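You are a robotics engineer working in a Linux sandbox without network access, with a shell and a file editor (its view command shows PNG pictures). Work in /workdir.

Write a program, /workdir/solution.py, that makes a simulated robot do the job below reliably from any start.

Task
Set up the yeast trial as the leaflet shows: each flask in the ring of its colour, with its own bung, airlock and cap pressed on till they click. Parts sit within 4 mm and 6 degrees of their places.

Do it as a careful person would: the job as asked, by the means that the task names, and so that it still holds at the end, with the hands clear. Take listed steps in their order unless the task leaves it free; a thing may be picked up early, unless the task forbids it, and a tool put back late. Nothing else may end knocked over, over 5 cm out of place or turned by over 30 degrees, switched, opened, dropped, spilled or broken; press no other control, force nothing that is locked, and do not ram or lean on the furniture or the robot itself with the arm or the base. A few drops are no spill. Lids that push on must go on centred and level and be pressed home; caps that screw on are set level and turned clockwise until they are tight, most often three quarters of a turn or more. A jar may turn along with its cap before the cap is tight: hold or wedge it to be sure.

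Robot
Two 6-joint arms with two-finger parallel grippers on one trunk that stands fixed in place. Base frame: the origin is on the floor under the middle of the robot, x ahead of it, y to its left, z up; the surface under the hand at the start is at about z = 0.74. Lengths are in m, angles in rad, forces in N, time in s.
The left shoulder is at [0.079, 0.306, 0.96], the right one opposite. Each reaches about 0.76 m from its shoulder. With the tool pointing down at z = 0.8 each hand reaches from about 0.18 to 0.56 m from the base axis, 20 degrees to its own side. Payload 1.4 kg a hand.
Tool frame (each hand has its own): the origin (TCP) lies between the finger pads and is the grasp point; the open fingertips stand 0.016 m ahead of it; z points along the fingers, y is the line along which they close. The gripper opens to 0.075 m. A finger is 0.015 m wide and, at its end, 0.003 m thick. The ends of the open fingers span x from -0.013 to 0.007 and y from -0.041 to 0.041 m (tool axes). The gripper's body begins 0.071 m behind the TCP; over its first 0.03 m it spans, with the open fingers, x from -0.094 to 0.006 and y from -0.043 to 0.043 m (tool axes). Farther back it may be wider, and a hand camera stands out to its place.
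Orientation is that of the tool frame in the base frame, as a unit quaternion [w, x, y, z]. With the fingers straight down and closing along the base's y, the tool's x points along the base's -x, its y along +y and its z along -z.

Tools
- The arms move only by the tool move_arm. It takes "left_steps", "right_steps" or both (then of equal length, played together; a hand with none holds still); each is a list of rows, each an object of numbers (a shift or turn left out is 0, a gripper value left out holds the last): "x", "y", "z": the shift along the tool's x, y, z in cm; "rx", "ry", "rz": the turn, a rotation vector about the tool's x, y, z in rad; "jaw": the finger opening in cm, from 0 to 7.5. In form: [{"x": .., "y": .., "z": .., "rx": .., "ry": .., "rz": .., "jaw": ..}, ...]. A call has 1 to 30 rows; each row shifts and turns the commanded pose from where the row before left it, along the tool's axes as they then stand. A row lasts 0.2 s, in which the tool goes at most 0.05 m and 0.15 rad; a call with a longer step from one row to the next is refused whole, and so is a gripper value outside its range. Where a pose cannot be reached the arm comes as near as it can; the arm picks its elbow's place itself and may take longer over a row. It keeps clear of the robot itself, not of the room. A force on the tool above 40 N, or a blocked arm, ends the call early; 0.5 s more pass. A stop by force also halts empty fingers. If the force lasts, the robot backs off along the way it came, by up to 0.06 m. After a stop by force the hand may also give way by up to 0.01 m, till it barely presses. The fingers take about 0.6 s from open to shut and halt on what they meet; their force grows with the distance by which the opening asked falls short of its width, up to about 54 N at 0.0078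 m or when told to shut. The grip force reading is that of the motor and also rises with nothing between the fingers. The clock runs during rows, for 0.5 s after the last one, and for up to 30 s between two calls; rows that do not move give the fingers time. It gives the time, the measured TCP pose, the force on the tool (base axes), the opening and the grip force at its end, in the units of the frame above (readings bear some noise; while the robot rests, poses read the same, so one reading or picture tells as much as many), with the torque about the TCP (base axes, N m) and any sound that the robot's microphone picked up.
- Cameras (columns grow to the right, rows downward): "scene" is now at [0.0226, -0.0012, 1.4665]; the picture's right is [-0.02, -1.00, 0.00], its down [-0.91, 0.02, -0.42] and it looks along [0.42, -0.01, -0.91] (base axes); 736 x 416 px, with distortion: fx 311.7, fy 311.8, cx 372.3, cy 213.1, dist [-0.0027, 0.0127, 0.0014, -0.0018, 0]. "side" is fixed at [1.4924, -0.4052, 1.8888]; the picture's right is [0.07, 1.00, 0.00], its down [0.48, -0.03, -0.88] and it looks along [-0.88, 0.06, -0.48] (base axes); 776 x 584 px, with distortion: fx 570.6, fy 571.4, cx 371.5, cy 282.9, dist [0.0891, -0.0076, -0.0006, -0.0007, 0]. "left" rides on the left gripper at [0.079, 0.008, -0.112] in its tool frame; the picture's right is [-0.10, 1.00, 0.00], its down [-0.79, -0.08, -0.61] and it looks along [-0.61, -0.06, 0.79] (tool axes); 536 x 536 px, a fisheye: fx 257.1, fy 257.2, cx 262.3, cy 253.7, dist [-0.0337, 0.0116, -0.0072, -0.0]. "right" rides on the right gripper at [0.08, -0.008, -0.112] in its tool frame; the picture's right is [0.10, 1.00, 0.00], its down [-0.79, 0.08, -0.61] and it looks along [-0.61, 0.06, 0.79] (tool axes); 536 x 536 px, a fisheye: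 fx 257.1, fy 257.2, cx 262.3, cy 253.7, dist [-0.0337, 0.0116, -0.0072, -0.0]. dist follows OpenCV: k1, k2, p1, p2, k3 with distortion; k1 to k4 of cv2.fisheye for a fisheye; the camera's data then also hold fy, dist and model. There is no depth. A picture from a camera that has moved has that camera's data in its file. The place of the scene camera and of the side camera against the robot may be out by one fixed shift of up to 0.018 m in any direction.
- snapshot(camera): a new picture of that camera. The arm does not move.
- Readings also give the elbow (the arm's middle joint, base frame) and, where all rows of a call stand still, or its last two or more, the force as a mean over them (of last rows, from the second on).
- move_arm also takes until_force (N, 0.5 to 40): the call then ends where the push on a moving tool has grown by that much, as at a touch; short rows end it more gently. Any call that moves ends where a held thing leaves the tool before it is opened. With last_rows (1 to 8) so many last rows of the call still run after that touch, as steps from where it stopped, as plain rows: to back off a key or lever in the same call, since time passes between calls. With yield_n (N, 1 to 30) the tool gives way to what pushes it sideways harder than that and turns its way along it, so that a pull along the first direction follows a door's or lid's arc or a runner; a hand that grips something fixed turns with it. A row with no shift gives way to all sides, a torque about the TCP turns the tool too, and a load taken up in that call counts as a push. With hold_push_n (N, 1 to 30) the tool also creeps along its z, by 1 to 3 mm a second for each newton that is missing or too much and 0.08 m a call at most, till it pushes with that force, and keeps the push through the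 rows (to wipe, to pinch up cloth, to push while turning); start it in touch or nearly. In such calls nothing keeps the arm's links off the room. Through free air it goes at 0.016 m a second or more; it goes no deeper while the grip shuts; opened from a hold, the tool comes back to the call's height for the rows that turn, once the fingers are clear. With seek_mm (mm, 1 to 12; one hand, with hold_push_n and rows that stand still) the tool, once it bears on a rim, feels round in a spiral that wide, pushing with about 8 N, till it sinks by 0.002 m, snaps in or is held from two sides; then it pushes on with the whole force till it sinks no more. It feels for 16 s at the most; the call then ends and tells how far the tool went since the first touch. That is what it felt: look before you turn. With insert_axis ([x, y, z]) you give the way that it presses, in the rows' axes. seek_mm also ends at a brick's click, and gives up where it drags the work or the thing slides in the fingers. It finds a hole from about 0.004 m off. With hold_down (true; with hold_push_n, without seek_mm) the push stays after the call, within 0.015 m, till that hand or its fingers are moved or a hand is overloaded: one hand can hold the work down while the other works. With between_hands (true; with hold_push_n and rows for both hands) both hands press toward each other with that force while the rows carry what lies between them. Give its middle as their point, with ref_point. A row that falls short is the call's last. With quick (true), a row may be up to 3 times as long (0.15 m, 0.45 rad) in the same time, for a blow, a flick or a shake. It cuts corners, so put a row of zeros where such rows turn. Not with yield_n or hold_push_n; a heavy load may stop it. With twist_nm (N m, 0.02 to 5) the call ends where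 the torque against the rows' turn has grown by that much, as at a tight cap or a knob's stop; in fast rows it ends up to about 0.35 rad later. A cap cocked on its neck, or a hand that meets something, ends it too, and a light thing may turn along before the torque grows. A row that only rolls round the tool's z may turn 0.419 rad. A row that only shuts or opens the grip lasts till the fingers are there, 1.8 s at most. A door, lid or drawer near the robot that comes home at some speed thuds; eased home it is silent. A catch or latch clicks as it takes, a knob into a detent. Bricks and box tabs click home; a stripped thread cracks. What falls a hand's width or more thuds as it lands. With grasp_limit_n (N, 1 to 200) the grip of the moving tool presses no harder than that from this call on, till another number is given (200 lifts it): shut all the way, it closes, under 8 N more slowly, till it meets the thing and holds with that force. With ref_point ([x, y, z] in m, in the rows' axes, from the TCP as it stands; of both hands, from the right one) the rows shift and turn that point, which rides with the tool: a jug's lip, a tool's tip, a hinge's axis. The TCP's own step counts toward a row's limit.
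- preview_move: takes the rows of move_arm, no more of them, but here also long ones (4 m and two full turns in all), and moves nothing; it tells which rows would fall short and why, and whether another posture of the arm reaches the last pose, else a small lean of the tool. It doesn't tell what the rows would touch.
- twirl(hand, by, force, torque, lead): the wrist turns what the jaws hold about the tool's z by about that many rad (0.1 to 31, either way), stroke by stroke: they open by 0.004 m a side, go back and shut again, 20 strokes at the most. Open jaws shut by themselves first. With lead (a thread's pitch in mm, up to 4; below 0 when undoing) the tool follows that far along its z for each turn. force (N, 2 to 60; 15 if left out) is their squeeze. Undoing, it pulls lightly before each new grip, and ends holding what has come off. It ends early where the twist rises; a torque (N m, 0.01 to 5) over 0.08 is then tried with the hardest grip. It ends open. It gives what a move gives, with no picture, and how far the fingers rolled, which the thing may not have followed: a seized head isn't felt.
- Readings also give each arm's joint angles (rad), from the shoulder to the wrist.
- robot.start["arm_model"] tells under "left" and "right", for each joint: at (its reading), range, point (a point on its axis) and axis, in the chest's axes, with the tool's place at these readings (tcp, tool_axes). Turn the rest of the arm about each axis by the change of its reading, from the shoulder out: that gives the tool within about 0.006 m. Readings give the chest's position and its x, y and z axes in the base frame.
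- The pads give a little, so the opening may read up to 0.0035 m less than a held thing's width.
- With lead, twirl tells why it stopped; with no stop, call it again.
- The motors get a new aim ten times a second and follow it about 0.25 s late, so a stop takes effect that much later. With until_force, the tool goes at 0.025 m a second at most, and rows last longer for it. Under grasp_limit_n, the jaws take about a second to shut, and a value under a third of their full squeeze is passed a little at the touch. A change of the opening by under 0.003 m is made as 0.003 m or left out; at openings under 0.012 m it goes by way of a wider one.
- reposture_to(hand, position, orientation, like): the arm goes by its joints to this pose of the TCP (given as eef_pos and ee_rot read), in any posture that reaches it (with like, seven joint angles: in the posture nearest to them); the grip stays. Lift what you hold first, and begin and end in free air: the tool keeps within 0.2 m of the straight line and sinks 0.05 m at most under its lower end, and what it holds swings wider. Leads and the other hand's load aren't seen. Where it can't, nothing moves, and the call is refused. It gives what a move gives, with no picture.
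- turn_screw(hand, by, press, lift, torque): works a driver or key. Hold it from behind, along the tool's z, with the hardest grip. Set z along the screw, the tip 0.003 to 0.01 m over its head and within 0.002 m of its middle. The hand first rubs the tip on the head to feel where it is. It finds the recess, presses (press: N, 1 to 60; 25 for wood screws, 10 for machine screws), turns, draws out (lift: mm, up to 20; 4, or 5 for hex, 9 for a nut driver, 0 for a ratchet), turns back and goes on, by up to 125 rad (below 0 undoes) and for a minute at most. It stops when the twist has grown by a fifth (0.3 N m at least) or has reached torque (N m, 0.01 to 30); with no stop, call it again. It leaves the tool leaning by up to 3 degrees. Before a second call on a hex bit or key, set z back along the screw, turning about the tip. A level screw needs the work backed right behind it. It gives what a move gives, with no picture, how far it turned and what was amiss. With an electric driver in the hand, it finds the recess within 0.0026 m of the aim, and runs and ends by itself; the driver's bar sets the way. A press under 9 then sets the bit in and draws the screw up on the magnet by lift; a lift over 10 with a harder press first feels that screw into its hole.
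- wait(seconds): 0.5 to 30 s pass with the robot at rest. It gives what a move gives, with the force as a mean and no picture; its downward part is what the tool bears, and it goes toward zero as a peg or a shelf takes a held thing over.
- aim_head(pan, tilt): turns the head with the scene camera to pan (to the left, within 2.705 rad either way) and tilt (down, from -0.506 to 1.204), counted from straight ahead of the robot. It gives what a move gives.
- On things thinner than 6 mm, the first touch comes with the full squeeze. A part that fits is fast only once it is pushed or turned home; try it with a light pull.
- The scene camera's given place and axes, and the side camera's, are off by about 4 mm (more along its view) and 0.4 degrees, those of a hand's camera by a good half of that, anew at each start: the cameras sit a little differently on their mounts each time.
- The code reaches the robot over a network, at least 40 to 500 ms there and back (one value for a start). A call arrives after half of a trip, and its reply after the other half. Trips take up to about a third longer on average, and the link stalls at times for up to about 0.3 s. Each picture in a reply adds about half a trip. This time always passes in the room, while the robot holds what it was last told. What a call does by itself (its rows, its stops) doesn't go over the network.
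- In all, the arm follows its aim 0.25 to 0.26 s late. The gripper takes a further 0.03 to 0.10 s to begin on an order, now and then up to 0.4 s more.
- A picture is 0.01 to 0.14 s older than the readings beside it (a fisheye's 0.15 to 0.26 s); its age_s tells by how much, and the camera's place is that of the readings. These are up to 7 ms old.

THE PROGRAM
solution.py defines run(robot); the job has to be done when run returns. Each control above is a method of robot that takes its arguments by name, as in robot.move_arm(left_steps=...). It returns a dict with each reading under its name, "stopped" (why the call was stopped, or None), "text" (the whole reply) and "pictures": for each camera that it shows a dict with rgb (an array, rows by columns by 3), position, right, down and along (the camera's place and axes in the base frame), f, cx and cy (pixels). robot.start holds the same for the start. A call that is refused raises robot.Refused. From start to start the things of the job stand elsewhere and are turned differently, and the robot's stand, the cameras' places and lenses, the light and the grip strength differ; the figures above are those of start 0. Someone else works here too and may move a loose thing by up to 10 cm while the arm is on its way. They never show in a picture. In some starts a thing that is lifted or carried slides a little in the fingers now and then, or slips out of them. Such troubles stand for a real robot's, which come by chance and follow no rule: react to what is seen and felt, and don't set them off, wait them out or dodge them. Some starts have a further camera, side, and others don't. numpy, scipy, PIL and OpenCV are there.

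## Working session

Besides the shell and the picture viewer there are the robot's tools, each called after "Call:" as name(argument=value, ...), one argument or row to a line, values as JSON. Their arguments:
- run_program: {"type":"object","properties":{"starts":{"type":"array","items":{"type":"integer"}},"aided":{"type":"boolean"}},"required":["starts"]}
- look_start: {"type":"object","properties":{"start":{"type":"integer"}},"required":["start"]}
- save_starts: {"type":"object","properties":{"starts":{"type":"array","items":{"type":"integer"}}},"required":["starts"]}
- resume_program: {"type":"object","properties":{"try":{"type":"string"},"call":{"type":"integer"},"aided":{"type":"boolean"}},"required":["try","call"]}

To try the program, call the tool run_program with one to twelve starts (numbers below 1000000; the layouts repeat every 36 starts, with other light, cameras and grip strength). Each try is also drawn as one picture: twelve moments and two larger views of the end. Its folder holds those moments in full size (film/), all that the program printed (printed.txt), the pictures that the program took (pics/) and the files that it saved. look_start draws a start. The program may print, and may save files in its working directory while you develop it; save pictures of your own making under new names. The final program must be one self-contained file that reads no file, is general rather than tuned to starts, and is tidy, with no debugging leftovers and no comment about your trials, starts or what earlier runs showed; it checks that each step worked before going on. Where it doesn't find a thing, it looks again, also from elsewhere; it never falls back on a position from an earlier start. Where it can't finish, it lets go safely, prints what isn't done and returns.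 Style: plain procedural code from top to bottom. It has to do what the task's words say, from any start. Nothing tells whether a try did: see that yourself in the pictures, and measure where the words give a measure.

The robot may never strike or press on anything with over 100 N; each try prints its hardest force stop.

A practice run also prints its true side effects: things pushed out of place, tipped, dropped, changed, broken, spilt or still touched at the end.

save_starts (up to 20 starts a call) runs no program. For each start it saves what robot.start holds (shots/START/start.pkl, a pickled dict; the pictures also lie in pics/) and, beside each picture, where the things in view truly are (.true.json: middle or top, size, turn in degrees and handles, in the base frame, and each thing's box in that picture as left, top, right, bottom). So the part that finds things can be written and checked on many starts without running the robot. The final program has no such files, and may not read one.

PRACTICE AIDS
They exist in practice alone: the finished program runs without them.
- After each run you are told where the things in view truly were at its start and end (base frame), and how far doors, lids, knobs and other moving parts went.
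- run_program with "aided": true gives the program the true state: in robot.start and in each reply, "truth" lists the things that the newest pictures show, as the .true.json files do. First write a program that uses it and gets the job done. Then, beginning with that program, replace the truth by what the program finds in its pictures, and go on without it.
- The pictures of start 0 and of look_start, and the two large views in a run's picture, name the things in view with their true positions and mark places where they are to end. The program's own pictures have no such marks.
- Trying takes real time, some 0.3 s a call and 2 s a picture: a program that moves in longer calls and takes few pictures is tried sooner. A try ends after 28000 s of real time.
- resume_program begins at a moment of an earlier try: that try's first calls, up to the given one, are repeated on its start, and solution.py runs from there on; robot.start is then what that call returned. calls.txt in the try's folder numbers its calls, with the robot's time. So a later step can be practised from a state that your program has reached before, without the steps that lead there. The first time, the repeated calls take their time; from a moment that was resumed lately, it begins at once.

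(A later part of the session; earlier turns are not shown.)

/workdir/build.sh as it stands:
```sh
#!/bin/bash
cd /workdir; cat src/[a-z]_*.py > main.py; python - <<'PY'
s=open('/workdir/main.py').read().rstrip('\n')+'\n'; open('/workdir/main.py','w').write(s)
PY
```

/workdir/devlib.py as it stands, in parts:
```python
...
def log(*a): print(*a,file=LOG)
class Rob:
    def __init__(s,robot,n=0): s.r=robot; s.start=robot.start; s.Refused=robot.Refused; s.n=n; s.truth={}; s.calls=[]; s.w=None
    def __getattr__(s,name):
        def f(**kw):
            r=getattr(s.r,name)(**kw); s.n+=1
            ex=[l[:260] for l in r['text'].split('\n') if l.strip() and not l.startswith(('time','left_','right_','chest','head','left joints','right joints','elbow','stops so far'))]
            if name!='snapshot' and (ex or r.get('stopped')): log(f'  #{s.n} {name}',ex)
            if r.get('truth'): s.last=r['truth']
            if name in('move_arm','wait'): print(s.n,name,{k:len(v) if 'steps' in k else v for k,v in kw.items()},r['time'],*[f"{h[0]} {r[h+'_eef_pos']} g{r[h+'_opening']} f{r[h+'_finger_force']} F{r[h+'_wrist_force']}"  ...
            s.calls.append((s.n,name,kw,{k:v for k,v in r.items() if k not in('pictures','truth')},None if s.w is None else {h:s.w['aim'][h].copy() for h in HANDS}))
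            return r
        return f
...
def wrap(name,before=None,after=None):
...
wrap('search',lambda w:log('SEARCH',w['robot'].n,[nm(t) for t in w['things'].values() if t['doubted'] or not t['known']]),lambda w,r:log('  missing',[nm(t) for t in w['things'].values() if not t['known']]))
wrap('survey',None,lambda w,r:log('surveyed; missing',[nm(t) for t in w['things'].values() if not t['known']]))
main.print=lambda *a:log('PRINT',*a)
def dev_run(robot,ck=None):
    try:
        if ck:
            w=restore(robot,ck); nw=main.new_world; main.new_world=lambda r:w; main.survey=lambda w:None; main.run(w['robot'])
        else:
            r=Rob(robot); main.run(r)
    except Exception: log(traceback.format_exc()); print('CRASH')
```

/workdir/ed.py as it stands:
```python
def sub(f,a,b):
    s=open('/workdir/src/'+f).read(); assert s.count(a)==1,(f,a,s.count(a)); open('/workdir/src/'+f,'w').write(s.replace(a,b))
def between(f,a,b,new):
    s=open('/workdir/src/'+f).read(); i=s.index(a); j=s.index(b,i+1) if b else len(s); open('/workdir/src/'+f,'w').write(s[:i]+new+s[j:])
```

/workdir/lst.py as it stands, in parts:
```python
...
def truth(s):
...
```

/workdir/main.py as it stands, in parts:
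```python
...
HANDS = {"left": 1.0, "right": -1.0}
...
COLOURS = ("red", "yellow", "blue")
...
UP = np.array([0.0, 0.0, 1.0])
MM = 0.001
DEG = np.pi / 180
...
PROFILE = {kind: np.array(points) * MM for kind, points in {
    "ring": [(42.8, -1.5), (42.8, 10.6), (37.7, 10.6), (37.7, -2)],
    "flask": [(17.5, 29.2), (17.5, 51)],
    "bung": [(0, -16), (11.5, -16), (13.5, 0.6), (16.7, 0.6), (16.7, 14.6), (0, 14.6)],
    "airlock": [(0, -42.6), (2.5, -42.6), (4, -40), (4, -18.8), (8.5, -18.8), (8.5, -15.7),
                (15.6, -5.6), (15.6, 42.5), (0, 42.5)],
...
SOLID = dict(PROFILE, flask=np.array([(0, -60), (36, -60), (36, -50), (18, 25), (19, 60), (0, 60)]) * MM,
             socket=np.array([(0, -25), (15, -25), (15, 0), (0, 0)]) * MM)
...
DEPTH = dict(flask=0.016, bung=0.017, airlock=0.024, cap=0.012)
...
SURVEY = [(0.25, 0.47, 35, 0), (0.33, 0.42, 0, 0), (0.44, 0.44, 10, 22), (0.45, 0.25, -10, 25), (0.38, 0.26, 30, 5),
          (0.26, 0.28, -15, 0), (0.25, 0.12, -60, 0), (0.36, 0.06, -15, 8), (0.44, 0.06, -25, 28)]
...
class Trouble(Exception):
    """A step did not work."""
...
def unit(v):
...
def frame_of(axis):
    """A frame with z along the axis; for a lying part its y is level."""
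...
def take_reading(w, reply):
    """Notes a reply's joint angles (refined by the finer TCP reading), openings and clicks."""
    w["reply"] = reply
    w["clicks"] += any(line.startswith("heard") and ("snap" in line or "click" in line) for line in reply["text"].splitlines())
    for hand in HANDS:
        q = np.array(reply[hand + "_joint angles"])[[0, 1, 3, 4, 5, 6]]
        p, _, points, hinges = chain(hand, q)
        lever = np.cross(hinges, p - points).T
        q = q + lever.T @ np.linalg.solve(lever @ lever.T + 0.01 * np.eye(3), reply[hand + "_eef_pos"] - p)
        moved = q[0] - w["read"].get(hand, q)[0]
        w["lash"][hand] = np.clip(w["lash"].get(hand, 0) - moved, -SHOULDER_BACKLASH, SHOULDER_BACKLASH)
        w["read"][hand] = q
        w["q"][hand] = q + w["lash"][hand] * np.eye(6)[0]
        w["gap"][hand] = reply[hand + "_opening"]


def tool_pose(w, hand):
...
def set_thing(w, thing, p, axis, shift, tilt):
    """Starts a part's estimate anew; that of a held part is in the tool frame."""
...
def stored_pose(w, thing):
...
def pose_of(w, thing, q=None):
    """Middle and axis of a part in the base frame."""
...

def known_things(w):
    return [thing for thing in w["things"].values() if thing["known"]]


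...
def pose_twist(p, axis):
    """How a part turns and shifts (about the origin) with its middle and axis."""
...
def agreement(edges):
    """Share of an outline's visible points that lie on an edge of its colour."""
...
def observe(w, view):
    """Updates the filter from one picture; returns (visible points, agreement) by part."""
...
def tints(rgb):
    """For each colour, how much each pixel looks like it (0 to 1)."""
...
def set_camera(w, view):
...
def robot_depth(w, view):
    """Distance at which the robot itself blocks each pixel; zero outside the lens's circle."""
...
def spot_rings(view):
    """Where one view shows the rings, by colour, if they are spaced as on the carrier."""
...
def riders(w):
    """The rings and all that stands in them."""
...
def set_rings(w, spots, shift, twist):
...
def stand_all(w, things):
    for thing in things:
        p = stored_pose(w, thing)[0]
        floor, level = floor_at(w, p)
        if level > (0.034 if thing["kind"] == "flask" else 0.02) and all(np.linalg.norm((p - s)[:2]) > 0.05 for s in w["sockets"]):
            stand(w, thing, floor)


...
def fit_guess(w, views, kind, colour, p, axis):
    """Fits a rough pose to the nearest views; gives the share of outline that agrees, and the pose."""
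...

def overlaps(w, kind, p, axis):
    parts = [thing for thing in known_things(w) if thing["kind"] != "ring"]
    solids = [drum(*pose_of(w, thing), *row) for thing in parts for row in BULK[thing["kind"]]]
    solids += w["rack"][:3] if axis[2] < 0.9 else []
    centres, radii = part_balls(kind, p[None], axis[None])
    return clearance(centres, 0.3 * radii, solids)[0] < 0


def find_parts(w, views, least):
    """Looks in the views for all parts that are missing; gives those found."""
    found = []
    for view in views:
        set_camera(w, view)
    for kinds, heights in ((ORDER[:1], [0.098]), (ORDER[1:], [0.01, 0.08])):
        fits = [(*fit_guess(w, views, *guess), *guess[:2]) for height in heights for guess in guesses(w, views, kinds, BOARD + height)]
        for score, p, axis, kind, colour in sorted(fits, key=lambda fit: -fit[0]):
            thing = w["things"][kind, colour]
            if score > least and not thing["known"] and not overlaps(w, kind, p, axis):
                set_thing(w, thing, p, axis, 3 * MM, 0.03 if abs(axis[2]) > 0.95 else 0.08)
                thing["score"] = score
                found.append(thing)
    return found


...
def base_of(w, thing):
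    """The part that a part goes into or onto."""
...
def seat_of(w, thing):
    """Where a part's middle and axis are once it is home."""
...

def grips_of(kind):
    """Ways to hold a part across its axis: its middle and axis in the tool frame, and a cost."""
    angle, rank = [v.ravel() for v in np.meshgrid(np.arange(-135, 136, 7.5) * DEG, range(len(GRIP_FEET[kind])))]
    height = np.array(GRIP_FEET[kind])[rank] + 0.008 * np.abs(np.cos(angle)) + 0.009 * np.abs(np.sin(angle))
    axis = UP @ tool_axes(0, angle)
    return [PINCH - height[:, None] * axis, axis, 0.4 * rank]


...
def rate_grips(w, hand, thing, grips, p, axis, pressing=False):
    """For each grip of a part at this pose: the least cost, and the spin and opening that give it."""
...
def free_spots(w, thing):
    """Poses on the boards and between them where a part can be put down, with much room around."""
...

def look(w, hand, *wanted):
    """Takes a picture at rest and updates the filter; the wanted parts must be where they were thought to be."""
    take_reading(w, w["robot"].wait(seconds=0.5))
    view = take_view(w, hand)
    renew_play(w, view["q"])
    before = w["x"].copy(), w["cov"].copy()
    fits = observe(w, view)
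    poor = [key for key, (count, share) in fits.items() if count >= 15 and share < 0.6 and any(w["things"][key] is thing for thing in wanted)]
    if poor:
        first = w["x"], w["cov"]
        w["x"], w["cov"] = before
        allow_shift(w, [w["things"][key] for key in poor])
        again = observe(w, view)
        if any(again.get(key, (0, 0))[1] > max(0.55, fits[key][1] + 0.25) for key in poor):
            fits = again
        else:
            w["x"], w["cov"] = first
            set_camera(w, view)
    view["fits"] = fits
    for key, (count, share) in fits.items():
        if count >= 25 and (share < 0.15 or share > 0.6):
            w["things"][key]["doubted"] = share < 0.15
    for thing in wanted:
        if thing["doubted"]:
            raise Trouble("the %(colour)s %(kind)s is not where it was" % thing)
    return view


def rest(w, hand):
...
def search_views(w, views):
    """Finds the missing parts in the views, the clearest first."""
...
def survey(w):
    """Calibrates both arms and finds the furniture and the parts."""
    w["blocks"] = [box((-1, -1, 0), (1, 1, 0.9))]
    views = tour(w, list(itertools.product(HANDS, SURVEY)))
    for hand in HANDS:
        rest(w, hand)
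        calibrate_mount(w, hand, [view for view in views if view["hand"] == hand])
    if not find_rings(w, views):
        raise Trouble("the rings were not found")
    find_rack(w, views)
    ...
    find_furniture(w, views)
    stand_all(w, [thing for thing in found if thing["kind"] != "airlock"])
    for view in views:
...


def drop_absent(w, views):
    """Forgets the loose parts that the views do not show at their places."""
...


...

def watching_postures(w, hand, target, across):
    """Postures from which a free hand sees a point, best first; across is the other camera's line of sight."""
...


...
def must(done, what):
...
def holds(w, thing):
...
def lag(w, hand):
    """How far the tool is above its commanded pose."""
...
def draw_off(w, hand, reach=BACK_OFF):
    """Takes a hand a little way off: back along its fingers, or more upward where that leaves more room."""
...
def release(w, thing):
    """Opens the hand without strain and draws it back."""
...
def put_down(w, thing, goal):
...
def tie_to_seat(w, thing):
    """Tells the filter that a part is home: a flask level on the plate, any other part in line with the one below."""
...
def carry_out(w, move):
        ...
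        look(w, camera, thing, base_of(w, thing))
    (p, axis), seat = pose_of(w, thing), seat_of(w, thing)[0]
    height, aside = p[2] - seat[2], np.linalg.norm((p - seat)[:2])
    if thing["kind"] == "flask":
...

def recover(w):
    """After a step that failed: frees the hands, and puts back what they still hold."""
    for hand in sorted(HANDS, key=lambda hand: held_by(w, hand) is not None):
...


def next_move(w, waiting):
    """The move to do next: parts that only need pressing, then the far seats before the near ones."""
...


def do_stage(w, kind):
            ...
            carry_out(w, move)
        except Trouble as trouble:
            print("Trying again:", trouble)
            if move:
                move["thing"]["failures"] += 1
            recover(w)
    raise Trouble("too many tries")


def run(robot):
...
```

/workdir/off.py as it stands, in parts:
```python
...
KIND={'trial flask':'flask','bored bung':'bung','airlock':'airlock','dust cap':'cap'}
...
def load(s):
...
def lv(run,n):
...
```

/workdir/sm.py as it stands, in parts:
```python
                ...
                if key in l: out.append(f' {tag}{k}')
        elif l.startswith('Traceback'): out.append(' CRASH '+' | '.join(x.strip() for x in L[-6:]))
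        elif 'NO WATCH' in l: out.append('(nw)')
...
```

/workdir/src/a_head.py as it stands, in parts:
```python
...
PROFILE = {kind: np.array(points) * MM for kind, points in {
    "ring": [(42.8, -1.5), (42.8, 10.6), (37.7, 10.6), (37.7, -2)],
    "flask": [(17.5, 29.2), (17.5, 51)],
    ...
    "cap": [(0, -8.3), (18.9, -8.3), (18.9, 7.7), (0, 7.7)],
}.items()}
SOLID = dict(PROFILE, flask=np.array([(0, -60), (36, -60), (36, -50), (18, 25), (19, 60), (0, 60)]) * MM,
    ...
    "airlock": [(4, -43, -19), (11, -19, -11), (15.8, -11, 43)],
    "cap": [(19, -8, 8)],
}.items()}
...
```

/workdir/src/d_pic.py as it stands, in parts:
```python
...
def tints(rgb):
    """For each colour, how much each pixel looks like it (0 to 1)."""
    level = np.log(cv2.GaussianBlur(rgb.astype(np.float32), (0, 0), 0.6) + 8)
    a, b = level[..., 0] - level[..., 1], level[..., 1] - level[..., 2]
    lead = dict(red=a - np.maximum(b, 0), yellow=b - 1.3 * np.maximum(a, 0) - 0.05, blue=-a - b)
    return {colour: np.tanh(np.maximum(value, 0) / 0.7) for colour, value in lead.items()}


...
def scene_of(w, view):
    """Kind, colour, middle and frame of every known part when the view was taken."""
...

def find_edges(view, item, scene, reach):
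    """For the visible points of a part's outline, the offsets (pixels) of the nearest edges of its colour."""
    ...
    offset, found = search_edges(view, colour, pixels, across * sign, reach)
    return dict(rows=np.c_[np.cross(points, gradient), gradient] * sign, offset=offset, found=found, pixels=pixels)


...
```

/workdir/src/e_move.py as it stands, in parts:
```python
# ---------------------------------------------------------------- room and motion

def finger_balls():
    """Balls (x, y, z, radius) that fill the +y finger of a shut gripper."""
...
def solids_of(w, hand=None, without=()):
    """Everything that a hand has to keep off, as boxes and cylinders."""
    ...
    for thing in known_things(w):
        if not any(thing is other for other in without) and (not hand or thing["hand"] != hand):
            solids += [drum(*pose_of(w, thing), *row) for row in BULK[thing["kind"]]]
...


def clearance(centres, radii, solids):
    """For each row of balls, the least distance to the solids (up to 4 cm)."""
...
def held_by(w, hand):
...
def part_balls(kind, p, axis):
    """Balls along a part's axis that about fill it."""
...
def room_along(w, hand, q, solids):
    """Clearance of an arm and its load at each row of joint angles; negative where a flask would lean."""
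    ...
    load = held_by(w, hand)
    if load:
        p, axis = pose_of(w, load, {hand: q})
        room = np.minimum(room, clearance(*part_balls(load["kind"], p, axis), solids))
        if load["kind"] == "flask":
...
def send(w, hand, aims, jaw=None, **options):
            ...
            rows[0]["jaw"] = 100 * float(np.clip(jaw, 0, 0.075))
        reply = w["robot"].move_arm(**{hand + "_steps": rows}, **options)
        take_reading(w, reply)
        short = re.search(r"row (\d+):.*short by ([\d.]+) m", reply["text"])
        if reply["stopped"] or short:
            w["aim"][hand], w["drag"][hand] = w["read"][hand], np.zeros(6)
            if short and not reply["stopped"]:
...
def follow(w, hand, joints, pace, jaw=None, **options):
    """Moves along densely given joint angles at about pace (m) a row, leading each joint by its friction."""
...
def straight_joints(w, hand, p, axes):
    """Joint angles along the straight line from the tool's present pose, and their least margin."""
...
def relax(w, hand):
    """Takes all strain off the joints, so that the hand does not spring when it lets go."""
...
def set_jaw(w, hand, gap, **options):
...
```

View /workdir/view/s.png

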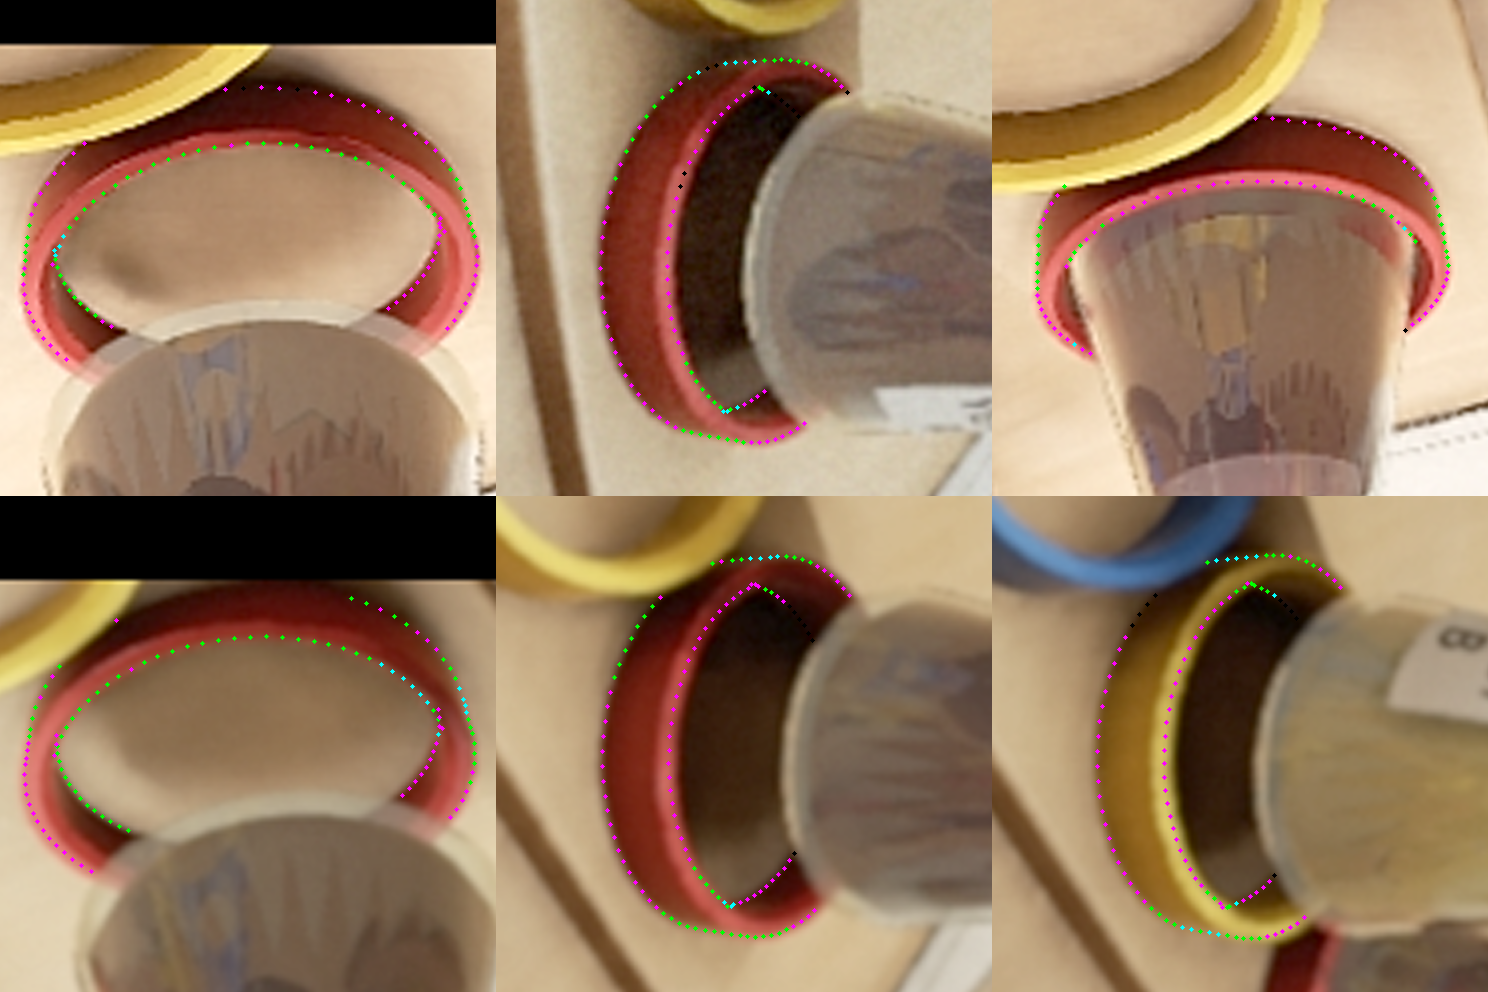

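```bash
cd /workdir && python - <<'EOF'
from ed import *
sub('d_pic.py','''    lead = dict(red=a - np.maximum(b, 0), yellow=b - 1.3 * np.maximum(a, 0) - 0.05, blue=-a - b)
''','''    dark = np.clip(4.8 - level[..., 0], 0, 1)
    lead = dict(red=a - np.maximum(b, 0), yellow=b - 1.3 * np.maximum(a, 0) - 0.05, blue=0.4 * dark - a - b)
''')
sub('d_pic.py','looks like it (0 to 1)."""','looks like it (0 to 1); blue in shade looks nearly black."""')
EOF
./build.sh; cat > t8.py <<'EOF'
"refit profiles from logged looks"
from off import *
import inspect
exec(inspect.getsource(main.find_edges).replace('def find_edges','def fe').replace('pixels=pixels)','pixels=pixels,points=points)'))
kind=sys.argv[1]; P0=np.array(eval(sys.argv[2]),float)*MM if len(sys.argv)>2 else PROFILE[kind].copy()
held=sys.argv[3] if len(sys.argv)>3 else 'any'
D=[]
for f in sorted(glob.glob('runs/02[0-9]_start*/v*.pkl')):
    v,png,w=pickle.load(open(f,'rb'))
    keys=[k for k in v['wanted'] if k[0]==kind and v['fits'].get(k,(0,0))[0]>=30 and v['fits'][k][1]>.45 and (held=='any' or bool(w['things'][k]['hand'])==(held=='held'))]
    if keys and len(D)<400: D.append((f,keys[0]))
D=D[::max(1,len(D)//70)]; V=[]
for f,key in D:
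    w,v=lv(f.split('/')[1],int(f[-7:-4])); sc=scene_of(w,v); V.append([v,sc,key,np.r_[pose_of(w,w['things'][key],v['q'])],np.zeros(6)]); del v['picture']['rgb'].base if False else w
P=P0.copy(); n=P.size
for it in range(6):
    PROFILE[kind]=P
    if kind!='flask': SOLID[kind]=P
    H=np.eye(n)/(2*MM)**2; g=-(P-P0).ravel()/(2*MM)**2; back=[]; ag=[]; bias=[]
    for v,sc,key,x0,dx in V:
        x=x0+dx; p,a=x[:3],unit(x[3:]); fr=frame_of(a); e=fe(v,(kind,key[1],p,fr),sc.values(),3 if it<3 else 2)
        if not e or e['found'].sum()<10: back.append(None); continue
        ag.append(agreement(e)); m=e['found']; L=(e['points'][m]-p)@fr; G=e['rows'][m][:,3:]@fr; r=np.hypot(L[:,0],L[:,1]); rz=np.c_[r,L[:,2]]
        gr=np.c_[(G[:,0]*L[:,0]+G[:,1]*L[:,1])/r,G[:,2]]; A=np.zeros((len(r),len(P),2))
        seg=np.diff(P,axis=0); t=np.clip(((rz[:,None]-P[:-1])*seg).sum(-1)/(seg**2).sum(-1),0,1); d=np.linalg.norm(rz[:,None]-P[:-1]-t[...,None]*seg,axis=-1); j=d.argmin(1); tt=t[np.arange(len(r)),j]
        A[np.arange(len(r)),j]+=gr*(1-tt)[:,None]; A[np.arange(len(r)),j+1]+=gr*tt[:,None]; A[:,P[:,0]==0]=0; A=A.reshape(len(r),-1)
        B=np.c_[e['rows'][m]@pose_twist(p,a),np.ones(len(r))]; o=e['offset'][m]; wt=min(1,16/len(o))/.4**2/(1+(o/.9)**2)
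        pr=np.r_[np.full(3,1/(.8*MM)**2),np.full(3,1/((.1 if kind=='ring' else .7)*DEG)**2),1/.2**2]
        Hb=(B.T*wt)@B+np.diag(pr); gb=(B.T*wt)@o-pr*np.r_[dx,0]; C=(A.T*wt)@B; Hi=np.linalg.inv(Hb)
        H+=(A.T*wt)@A-C@Hi@C.T; g+=(A.T*wt)@o-C@Hi@gb; back.append((Hi,gb,C))
    dP=np.linalg.solve(H,g); P=P+dP.reshape(-1,2)
    for b,row in zip(back,V):
        if b: row[4]=row[4]+(b[0]@(b[1]-b[2].T@dP))[:6]
    print(it,len(ag),round(np.mean(ag),3),end='; ')
print(); print(kind,[tuple(x) for x in (P*1000).round(1).tolist()]); print('sd',(np.sqrt(np.diag(np.linalg.inv(H)))*1000).round(1).reshape(-1,2).tolist(),'mean dx',(np.mean([r[4] for r in V],0)*1000).round(2))
EOF
sed -i "s/; del v\['picture'\]\['rgb'\].base if False else w//" t8.py
export OPENBLAS_NUM_THREADS=1; (python t8.py ring "[(43,-1.5),(43,13),(40,13),(38,8),(37.7,-2)]"; python t8.py cap; python t8.py flask) > /tmp/a.txt 2>&1 & (python t8.py bung "[(0, -16), (11.5, -16), (13.5, 0.6), (16.7, 0.6), (16.7, 14.6), (0, 14.6)]" free; python t8.py airlock) > /tmp/b.txt 2>&1; wait; cat /tmp/a.txt /tmp/b.txt
```

```text
0 130 0.812; 1 130 0.835; 2 130 0.873; 3 130 0.893; 4 130 0.893; 5 130 0.893; 
ring [(42.6, -2.5), (43.0, 12.8), (38.6, 13.0), (37.6, 9.3), (37.9, -3.0)]
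sd [[0.0, 0.1], [0.0, 0.1], [0.1, 0.1], [0.1, 0.6], [0.1, 0.1]] mean dx [ 0.    0.11 -0.    0.2   0.07 -0.  ]
0 89 0.899; 1 89 0.924; 2 89 0.926; 3 89 0.931; 4 89 0.934; 5 89 0.934; 
cap [(0.0, -8.3), (19.4, -8.0), (19.3, 7.4), (0.0, 7.7)]
sd [[2.0, 2.0], [0.0, 0.1], [0.0, 0.1], [2.0, 2.0]] mean dx [ 0.06  0.04 -0.   -2.04 -1.19 -0.04]
0 93 0.931; 1 93 0.937; 2 93 0.937; 3 93 0.937; 4 93 0.937; 5 93 0.936; 
flask [(17.5, 29.1), (17.6, 51.1)]
sd [[0.0, 0.1], [0.0, 0.1]] mean dx [ 0.01 -0.07 -0.    0.48  0.36 -0.02]
0 80 0.921; 1 80 0.957; 2 80 0.957; 3 80 0.96; 4 80 0.961; 5 80 0.96; 
bung [(0.0, -16.0), (12.2, -15.9), (13.9, 0.6), (17.0, 1.2), (16.7, 14.6), (0.0, 14.6)]
sd [[2.0, 2.0], [0.1, 0.1], [0.2, 2.0], [0.0, 0.1], [0.0, 0.1], [2.0, 2.0]] mean dx [ 0.03  0.03  0.   -3.68 -2.44 -0.17]
0 77 0.827; 1 77 0.846; 2 77 0.854; 3 77 0.875; 4 77 0.874; 5 77 0.874; 
airlock [(0.0, -42.6), (2.8, -42.7), (4.4, -40.2), (4.4, -18.8), (8.7, -18.8), (8.7, -15.2), (15.4, -6.2), (15.7, 42.4), (0.0, 42.5)]
sd [[2.0, 2.0], [0.2, 0.2], [0.1, 0.3], [0.1, 2.0], [0.1, 0.1], [0.2, 0.3], [0.0, 0.1], [0.0, 0.1], [2.0, 2.0]] mean dx [-0.03  0.04 -0.01  0.46 -0.81  0.72]
```

```bash
cd /workdir && python - <<'EOF'
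from ed import *
between('a_head.py','    "ring": [(42.8, -1.5)','}.items()}','''    "ring": [(42.8, -2.3), (42.9, 13.1), (38.6, 13.1), (37.7, 9.6), (37.7, -2.6)],
    "flask": [(17.5, 29.1), (17.5, 51.1)],
    "bung": [(0, -16), (12.2, -16), (13.9, 1.1), (17, 1.1), (16.7, 14.6), (0, 14.6)],
    "airlock": [(0, -42.7), (2.8, -42.7), (4.3, -40.2), (4.3, -18.8), (8.7, -18.8), (8.7, -15.2),
                (15.5, -6.2), (15.7, 42.4), (0, 42.4)],
    "cap": [(0, -8), (19.4, -8), (19.4, 7.4), (0, 7.4)],
''')
sub('a_head.py','"cap": [(19, -8, 8)]','"cap": [(19.5, -8, 8)]')
EOF
./build.sh; cat t2.py; export OPENBLAS_NUM_THREADS=1; time (python t2.py 0 1 2 3 4 5 > /tmp/a.txt 2>&1 & python t2.py 6 7 8 9 10 11 > /tmp/b.txt 2>&1; wait); cat /tmp/a.txt /tmp/b.txt | cut -c1-250
```

```text
from off import *
for s in map(int,sys.argv[1:]):
    w,V,T=load(s); tr=truth_of(T)
    for h in HANDS: calibrate_mount(w,h,[v for v in V if v['hand']==h])
    find_rings(w,V); t0=time.time(); n=[]; find_rack(w,V)
    for least in (.62,.5,.4):
        F=find_parts(w,V,least); n.append(len(F))
        if n[-1]: [observe(w,v) for v in V]
    ok=find_furniture(w,V); stand_all(w,[t for t in known_things(w) if t['kind'] in ('flask','bung','cap')]); [observe(w,v) for v in V];  t1=time.time()
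    f,th,sh=align(w,tr); out=f'{s} {t1-t0:.0f}s {n}'
    for k in ORDER:
        out+=' | '
        for c in COLOURS:
            t=w['things'][k,c]
            if not t['known']: out+=' MISSING'; continue
            p,a=pose_of(w,t); e=(f(p)-tr[k,c]['centre'])*1000; ti=np.degrees(np.arccos(a[2]))
            out+=(f" {e.round().astype(int)}{ti:.0f}/{tr[k,c]['tilt']}" if abs(e).max()>3 or abs(ti-tr[k,c]['tilt'])>6 else '')
    al=sum([t or [] for t in T],[]); yaw=lambda F:np.degrees(np.arctan2(F[1,0],F[0,0]))+th; out+=f' {ok}'
    for p,F in w['boards']:
        b=min([t for t in al if t['name']=='parts board'],key=lambda t:np.linalg.norm(t['centre']-f(p))); out+=f" B{((f(p)-b['centre'])[:2]*1000).round()}{yaw(F)-b['yaw']-90:.0f}"
    b=[t for t in al if t['name']=='parts board' and t['size'][2]>.03][0]; out+=f" S{(((f(w['sockets'][1])-b['centre'])@spin(2,(b['yaw']+90)*DEG))[:2]*1000).round()}"
    b=[t for t in al if t['name']=='leaflet'][0]; L=w['blocks'][10]; p=L[0]-L[1]@[.06,0,.145]; out+=f" L{(((f(p)-b['centre'])@spin(2,(b['yaw']+90)*DEG))[:2]*1000).round()}{yaw(L[1])-b['yaw']-90:.0f}"
    K=[k for k in tr if k[0] in('cap','flask')]; A=np.array([f(pose_of(w,w['things'][k])[0])[:2] for k in K]); B=np.array([tr[k]['centre'][:2] for k in K]); out+=f" scale {np.sqrt(((A-A.mean(0))**2).sum()/((B-B.mean(0))**2).sum()):.4f} {th:.1f} {sh.round()}"
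    print(out)
    pickle.dump(w|dict(robot=None),open(f'/tmp/w{s}.pkl','wb'))
0 24s [11, 1, 0] |  |  [-3  2  1]80/75 |  |  True B[-1.  2.]0 B[-1.  1.]0 S[63.  1.] L[-93.  -1.]0 scale 1.0044 0.3 [-2. -3.]
1 21s [12, 0, 0] |  [0 3 0]0/0 |  |  |  True B[ 0. -3.]0 B[-2. -0.]-1 S[67. -2.] L[-95.  -4.]0 scale 1.0054 0.0 [8. 2.]
2 20s [12, 0, 0] |  |  |  |  True B[-1.  1.]-0 B[-2.  0.]-1 S[62. -1.] L[-97.  -2.]-1 scale 1.0056 -0.1 [ 4. -4.]
3 22s [12, 0, 0] |  |  |  |  True B[-2. -1.]0 B[-3. -0.]0 S[62. -0.] L[-98.   1.]0 scale 1.0046 0.2 [7. 1.]
4 23s [12, 0, 0] |  [1 3 0]0/0 [1 3 1]0/0 |  [-1  4  0]1/0 |  |  True B[-2. -0.]1 B[-2.  2.]-0 S[63. -0.] L[-97.   1.]-0 scale 1.0078 -0.1 [-3. -4.]
5 22s [11, 1, 0] |  |  |  |  True B[-1.  0.]0 B[-2. -1.]0 S[61.  0.] L[-97.  -1.]0 scale 1.0041 0.2 [2. 2.]
6 24s [11, 1, 0] |  |  [0 3 1]1/0 |  |  True B[-3. -0.]-0 B[-1.  4.]-0 S[62.  0.] L[-97.  -2.]-0 scale 1.0063 -0.2 [ 7. -3.]
7 26s [11, 1, 0] |  |  |  |  True B[-3. -2.]0 B[-3.  0.]0 S[64.  1.] L[-95.  -2.]0 scale 1.0025 0.4 [7. 2.]
8 24s [11, 1, 0] |  |  |  [-2  0 -5]83/90 |  True B[-3.  3.]0 B[-2.  2.]-1 S[63.  1.] L[-98.  -3.]0 scale 1.0038 0.0 [ 0. -0.]
9 25s [10, 2, 0] |  |  |  |  True B[-3. -1.]0 B[-2.  3.]-1 S[64. -0.] L[-98.   1.]-1 scale 1.0045 0.3 [4. 5.]
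10 23s [11, 1, 0] |  |  |  |  True B[-2.  1.]-0 B[-2.  2.]1 S[66.  0.] L[-96.   2.]-0 scale 1.0063 0.5 [-6.  3.]
11 32s [10, 2, 0] |  |  [-2  1 -5]6/0 |  |  True B[-2. -0.]-1 B[-3.  2.]0 S[62. -1.] L[-94.   1.]0 scale 1.0045 0.4 [0. 7.]
real	2m51.720s
user	5m16.574s
sys	0m0.874s
```

```bash
cd /workdir && python - <<'EOF'
from ed import *
between('h_look.py','''    view["fits"] = fits
''','''    for thing in wanted:
        if thing["doubted"]''','''    view["fits"] = fits
    for key, (count, share) in fits.items():
        thing = w["things"][key]
        if count >= 25 and (share < 0.15 or share > 0.6) and (among(thing, wanted) or not among(thing, riders(w))):
            thing["doubted"] = share < 0.15
    w["things"]["ring", "yellow"]["doubted"] |= shown_share([fits], riders(w), 150) < 0.12
''')
sub('h_look.py','any(w["things"][key] is thing for thing in wanted)]','among(w["things"][key], wanted)]')
sub('h_look.py','def look(w, hand, *wanted):','''def shown_share(fits, things, least):
    """Share of the parts' outlines that the fits confirm; 1 if fewer than the least points were in view."""
    pairs = np.array([fit.get((thing["kind"], thing["colour"]), (0, 0)) for fit in fits for thing in things]).reshape(-1, 2)
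    return pairs.prod(1).sum() / pairs[:, 0].sum() if pairs[:, 0].sum() >= least else 1.0


def look(w, hand, *wanted):''')
sub('c_filter.py','def known_things(w):','''def among(thing, things):
    return any(thing is other for other in things)


def known_things(w):''')
sub('e_move.py','not any(thing is other for other in without)','not among(thing, without)')
between('h_look.py','def drop_absent','def watching_postures','''def follow_carrier(w, views):
    """Shifts the estimates of the rings and of all in them to where the views show the rings."""
    sightings = [spot_rings(view) for view in views]
    spots = {colour: np.median([s[colour] for s in sightings if colour in s], 0) for colour in COLOURS if any(colour in s for s in sightings)}
    if spots:
        places = {colour: pose_of(w, w["things"]["ring", colour])[0] for colour in COLOURS}
        set_rings(w, spots, 0.005, 2 * DEG)
        for thing in [thing for thing in known_things(w) if thing["placed"]]:
            state = w["x"][thing["slot"]:]
            state[:2] += (pose_of(w, w["things"]["ring", thing["colour"]])[0] - places[thing["colour"]])[:2]


def drop_absent(w, views):
    """Follows the carrier if it has moved, and forgets the loose parts that are not at their places."""
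    fits = [observe(w, view) for view in views]
    if shown_share(fits, riders(w), 150) < 0.25:
        follow_carrier(w, views)
        fits = [observe(w, view) for view in views]
    for thing in known_things(w):
        covered = thing["kind"] == "ring" or thing["home"] and (thing["kind"] != "flask" or w["things"]["bung", thing["colour"]]["placed"])
        if not covered and not thing["hand"] and shown_share(fits, [thing], 40) < (0.2 if thing["home"] else 0.4):
            thing.update(known=False, placed=False, home=False)


def search(w):
    """Looks again for the parts that are lost or in doubt: first where they were, then everywhere."""
    lost = [thing for thing in w["things"].values() if thing["doubted"] or not thing["known"]]
    last = np.array([stored_pose(w, thing)[0][:2] for thing in lost])
    stops = sorted(itertools.product(HANDS, SURVEY), key=lambda s: np.linalg.norm(last - np.multiply(s[1][:2], [1, HANDS[s[0]]]), axis=1).min())
    others = [(hand, pose + w["rng"].uniform(-1, 1, 4) * [0.04, 0.05, 25, 8]) for hand, pose in stops]
    views = []
    for batch in (stops[:5], stops[5:], others):
        new = tour(w, sorted(batch, key=lambda stop: -stop[1][1]))
        drop_absent(w, new)
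        views += new
        found = search_views(w, views)
        stand_all(w, found)
        for thing in found:
            thing["placed"] = thing["kind"] != "flask" and sits_in_seat(w, thing)
        if all(thing["known"] for thing in w["things"].values()):
            break
    for thing in w["things"].values():
        thing["doubted"] = False


''')
sub('h_look.py','''stand_all(w, [thing for thing in found if thing["kind"] != "airlock"])''','stand_all(w, found)')
sub('f_find.py','''    for thing in things:
        p = stored_pose(w, thing)[0]
''','''    for thing in [thing for thing in things if thing["kind"] != "airlock"]:
        p = stored_pose(w, thing)[0]
''')
sub('f_find.py','''        for score, p, axis, kind, colour in sorted(fits''','''        for kind, colour in itertools.product(kinds, COLOURS):
            thing = w["things"][kind, colour]
            if not thing["known"] and base_of(w, thing)["home"]:
                fits.append((*fit_guess(w, views, kind, colour, seat_of(w, thing)[0] + DEPTH[kind] / 3 * UP, UP), kind, colour))
        for score, p, axis, kind, colour in sorted(fits''')
sub('f_find.py','''def overlaps(w, kind, p, axis):
    parts = [thing for thing in known_things(w) if thing["kind"] != "ring"]
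''','''def overlaps(w, kind, p, axis):
    parts = [thing for thing in known_things(w) if thing["kind"] != "ring" and not (thing["home"] and p[2] > stored_pose(w, thing)[0][2] + 0.03)]
''')
sub('g_plan.py','def grips_of(kind):','''def sits_in_seat(w, thing):
    """Whether a flask stands in its ring, or another part has entered its seat."""
    if not base_of(w, thing)["known"]:
        return False
    (p, axis), seat = pose_of(w, thing), seat_of(w, thing)[0]
    height, aside = p[2] - seat[2], np.linalg.norm((p - seat)[:2])
    if thing["kind"] == "flask":
        return abs(height) < 0.003 and aside < 0.0045 and axis[2] > np.cos(4 * DEG)
    return -0.004 < height < DEPTH[thing["kind"]] - 0.003 and aside < 0.006 and axis[2] > np.cos(12 * DEG)


def grips_of(kind):''')
between('i_act.py','''    (p, axis), seat = pose_of(w, thing), seat_of(w, thing)[0]
    height, aside''','''

# ------''','''    thing["placed"] = clicked or sits_in_seat(w, thing)
    must(thing["placed"], "the %(colour)s %(kind)s is not in its seat" % thing)
    if thing["kind"] == "flask":
        thing["home"] = True
        tie_to_seat(w, thing)
    elif firm and not clicked:
        thing["home"] = thing["failures"] > 1 and pose_of(w, thing)[0][2] - seat_of(w, thing)[0][2] < 0.6 * MM
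        must(thing["home"], "the %(colour)s %(kind)s did not click" % thing)
    return None
''')
between('i_act.py','def recover(w):','def next_move','''def put_back(w, thing):
    """Sets a held part down where it came from, or else on a free spot."""
    hand, grip = thing["hand"], [v[None] for v in stored_pose(w, thing)]
    for goal in [thing["origin"]] + sorted(free_spots(w, thing), key=lambda goal: np.linalg.norm(goal[0] - thing["origin"][0])):
        room = clearance(*part_balls(thing["kind"], goal[0][None] + 0.01 * UP, goal[1][None]), solids_of(w, hand))[0]
        if room > -0.008 and np.isfinite(rate_grips(w, hand, thing, grip, *goal)[0][0]):
            return put_down(w, thing, goal)
    raise Trouble("no place to put the %(colour)s %(kind)s down" % thing)


def free_hand(w, hand):
    """Empties a hand after a step that failed, and takes it to rest."""
    thing = held_by(w, hand)
    if thing and not holds(w, thing):
        set_thing(w, thing, *pose_of(w, thing), 0.01, 0.1)
        thing.update(hand=None, known=False)
        relax(w, hand)
    elif not thing and w["gap"][hand] < 0.042:
        relax(w, hand)
        set_jaw(w, hand, w["gap"][hand] + 0.012)
    if room_along(w, hand, w["q"][hand][None], solids_of(w, hand))[0] < 0.02:
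        draw_off(w, hand)
    if held_by(w, hand):
        thing["doubted"] = False
        put_back(w, thing)
    rest(w, hand)


def recover(w):
    """Frees both hands, the empty one first; tells whether that worked."""
    for _ in range(4):
        troubles = 0
        for hand in sorted(HANDS, key=lambda hand: held_by(w, hand) is not None):
            try:
                free_hand(w, hand)
            except Trouble as trouble:
                print("While freeing the hands:", trouble)
                troubles += 1
        if not troubles:
            return True
    return False


def let_go(w):
    """The last resort: lowers what is still held straight down till it rests, and opens."""
    for thing in [thing for thing in known_things(w) if thing["hand"]]:
        hand, free = thing["hand"], lag(w, thing["hand"])
        for _ in range(50):
            tool, axes = tool_pose(w, hand)
            if lag(w, hand) - free > 0.009 or not follow(w, hand, straight_joints(w, hand, tool - 0.006 * UP, axes)[0], 0.003):
                break
        release(w, thing)


''')
sub('i_act.py','''            recover(w)
    raise''','''            must(recover(w), "the hands could not be freed")
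    raise''')
sub('i_act.py','''        for hand in HANDS:
            rest(w, hand)
    except Trouble as trouble:
        print("Stopped:", trouble)
''','''    except Trouble as trouble:
        print("Stopped:", trouble)
    if not recover(w):
        let_go(w)
''')
sub('e_move.py','''        reply = w["robot"].move_arm(**{hand + "_steps": rows}, **options)
''','''        try:
            reply = w["robot"].move_arm(**{hand + "_steps": rows}, **options)
        except w["robot"].Refused:
            return False
''')
sub('e_move.py','''            if load:
                break
    raise''','''            if load:
                raise Trouble("the %(colour)s %(kind)s was not carried all the way" % load)
    raise''')
s=open('devlib.py').read()
s=s.replace("""            if r.get('truth'): s.last=r['truth']
""","""            if r.get('truth'): s.last=r['truth']; s.moved(r)
""").replace("""    def __getattr__(s,name):""","""    def moved(s,r):
        for t in r['truth']:
            if t['name'] in KIND or t['name'] in('flask carrier','parts board'):
                old=s.truth.setdefault(t['name'],[]); c=np.array(t['centre']); d=min([np.linalg.norm((c-o)[:2]) for o in old],default=0)
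                held=s.w and any(x['hand'] and KIND.get(t['name'])==x['kind'] and np.linalg.norm(pose_of(s.w,x)[0]-c)<.03 for x in s.w['things'].values())
                if d>.006 and s.n>40 and not held: log(f"MOVED#{s.n} {t['name']} {d*1000:.0f}mm {t['centre']} tilt {t['tilt']}")
                if d>.002 or not old: old.append(c)
    def __getattr__(s,name):""")
s=s.replace("""            r=Rob(robot); main.run(r)""","""            r=Rob(robot); nw=main.new_world
            def new_world(rob): rob.w=nw(rob); return rob.w
            main.new_world=new_world; main.run(r)""")
s=s.replace("""wrap('survey',""","""_tour=main.tour
def tour(w,stops):
    V=_tour(w,stops); pickle.dump(([({k:x for k,x in v.items() if k in('hand','q','gap')}|dict(picture={k:x for k,x in v['picture'].items() if k!='rgb'}),cv2.imencode('.png',v['picture']['rgb'])[1]) for v in V],w|dict(robot=None),w['robot'].start),open(f"tour{w['robot'].n:03d}.pkl",'wb')); return V
main.tour=tour
wrap('survey',""")
open('devlib.py','w').write(s)
s=open('sm.py').read()
s=s.replace("        elif l.startswith('Traceback')","        elif l.startswith('MOVED'): out.append(' '+' '.join(l.split('[')[0].split()[:1]+l.split('[')[0].split()[-2:]))\n        elif l.startswith('Traceback')")
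open('sm.py','w').write(s)
open('off.py','a').write('''def ltour(run,n):
    "a logged tour: (world before its views were used, views)"
    L,w,st=pickle.load(open(f'/workdir/runs/{run}/tour{n:03d}.pkl','rb')); V=[]
    for v,png in L: v['picture']['rgb']=cv2.imdecode(png,1); v['tint']=tints(v['picture']['rgb']); set_camera(w,v); v['robot']=robot_depth(w,v); V.append(v)
    return w,V
''')
EOF
./build.sh; OPENBLAS_NUM_THREADS=1 python t2.py 5 | cut -c1-100; python -m pyflakes main.py 2>/dev/null | head
```

```text
5 26s [11, 1, 0] |  |  |  |  True B[-1.  0.]0 B[-2. -1.]0 S[61.  0.] L[-97.  -1.]0 scale 1.0041 0.2 
```

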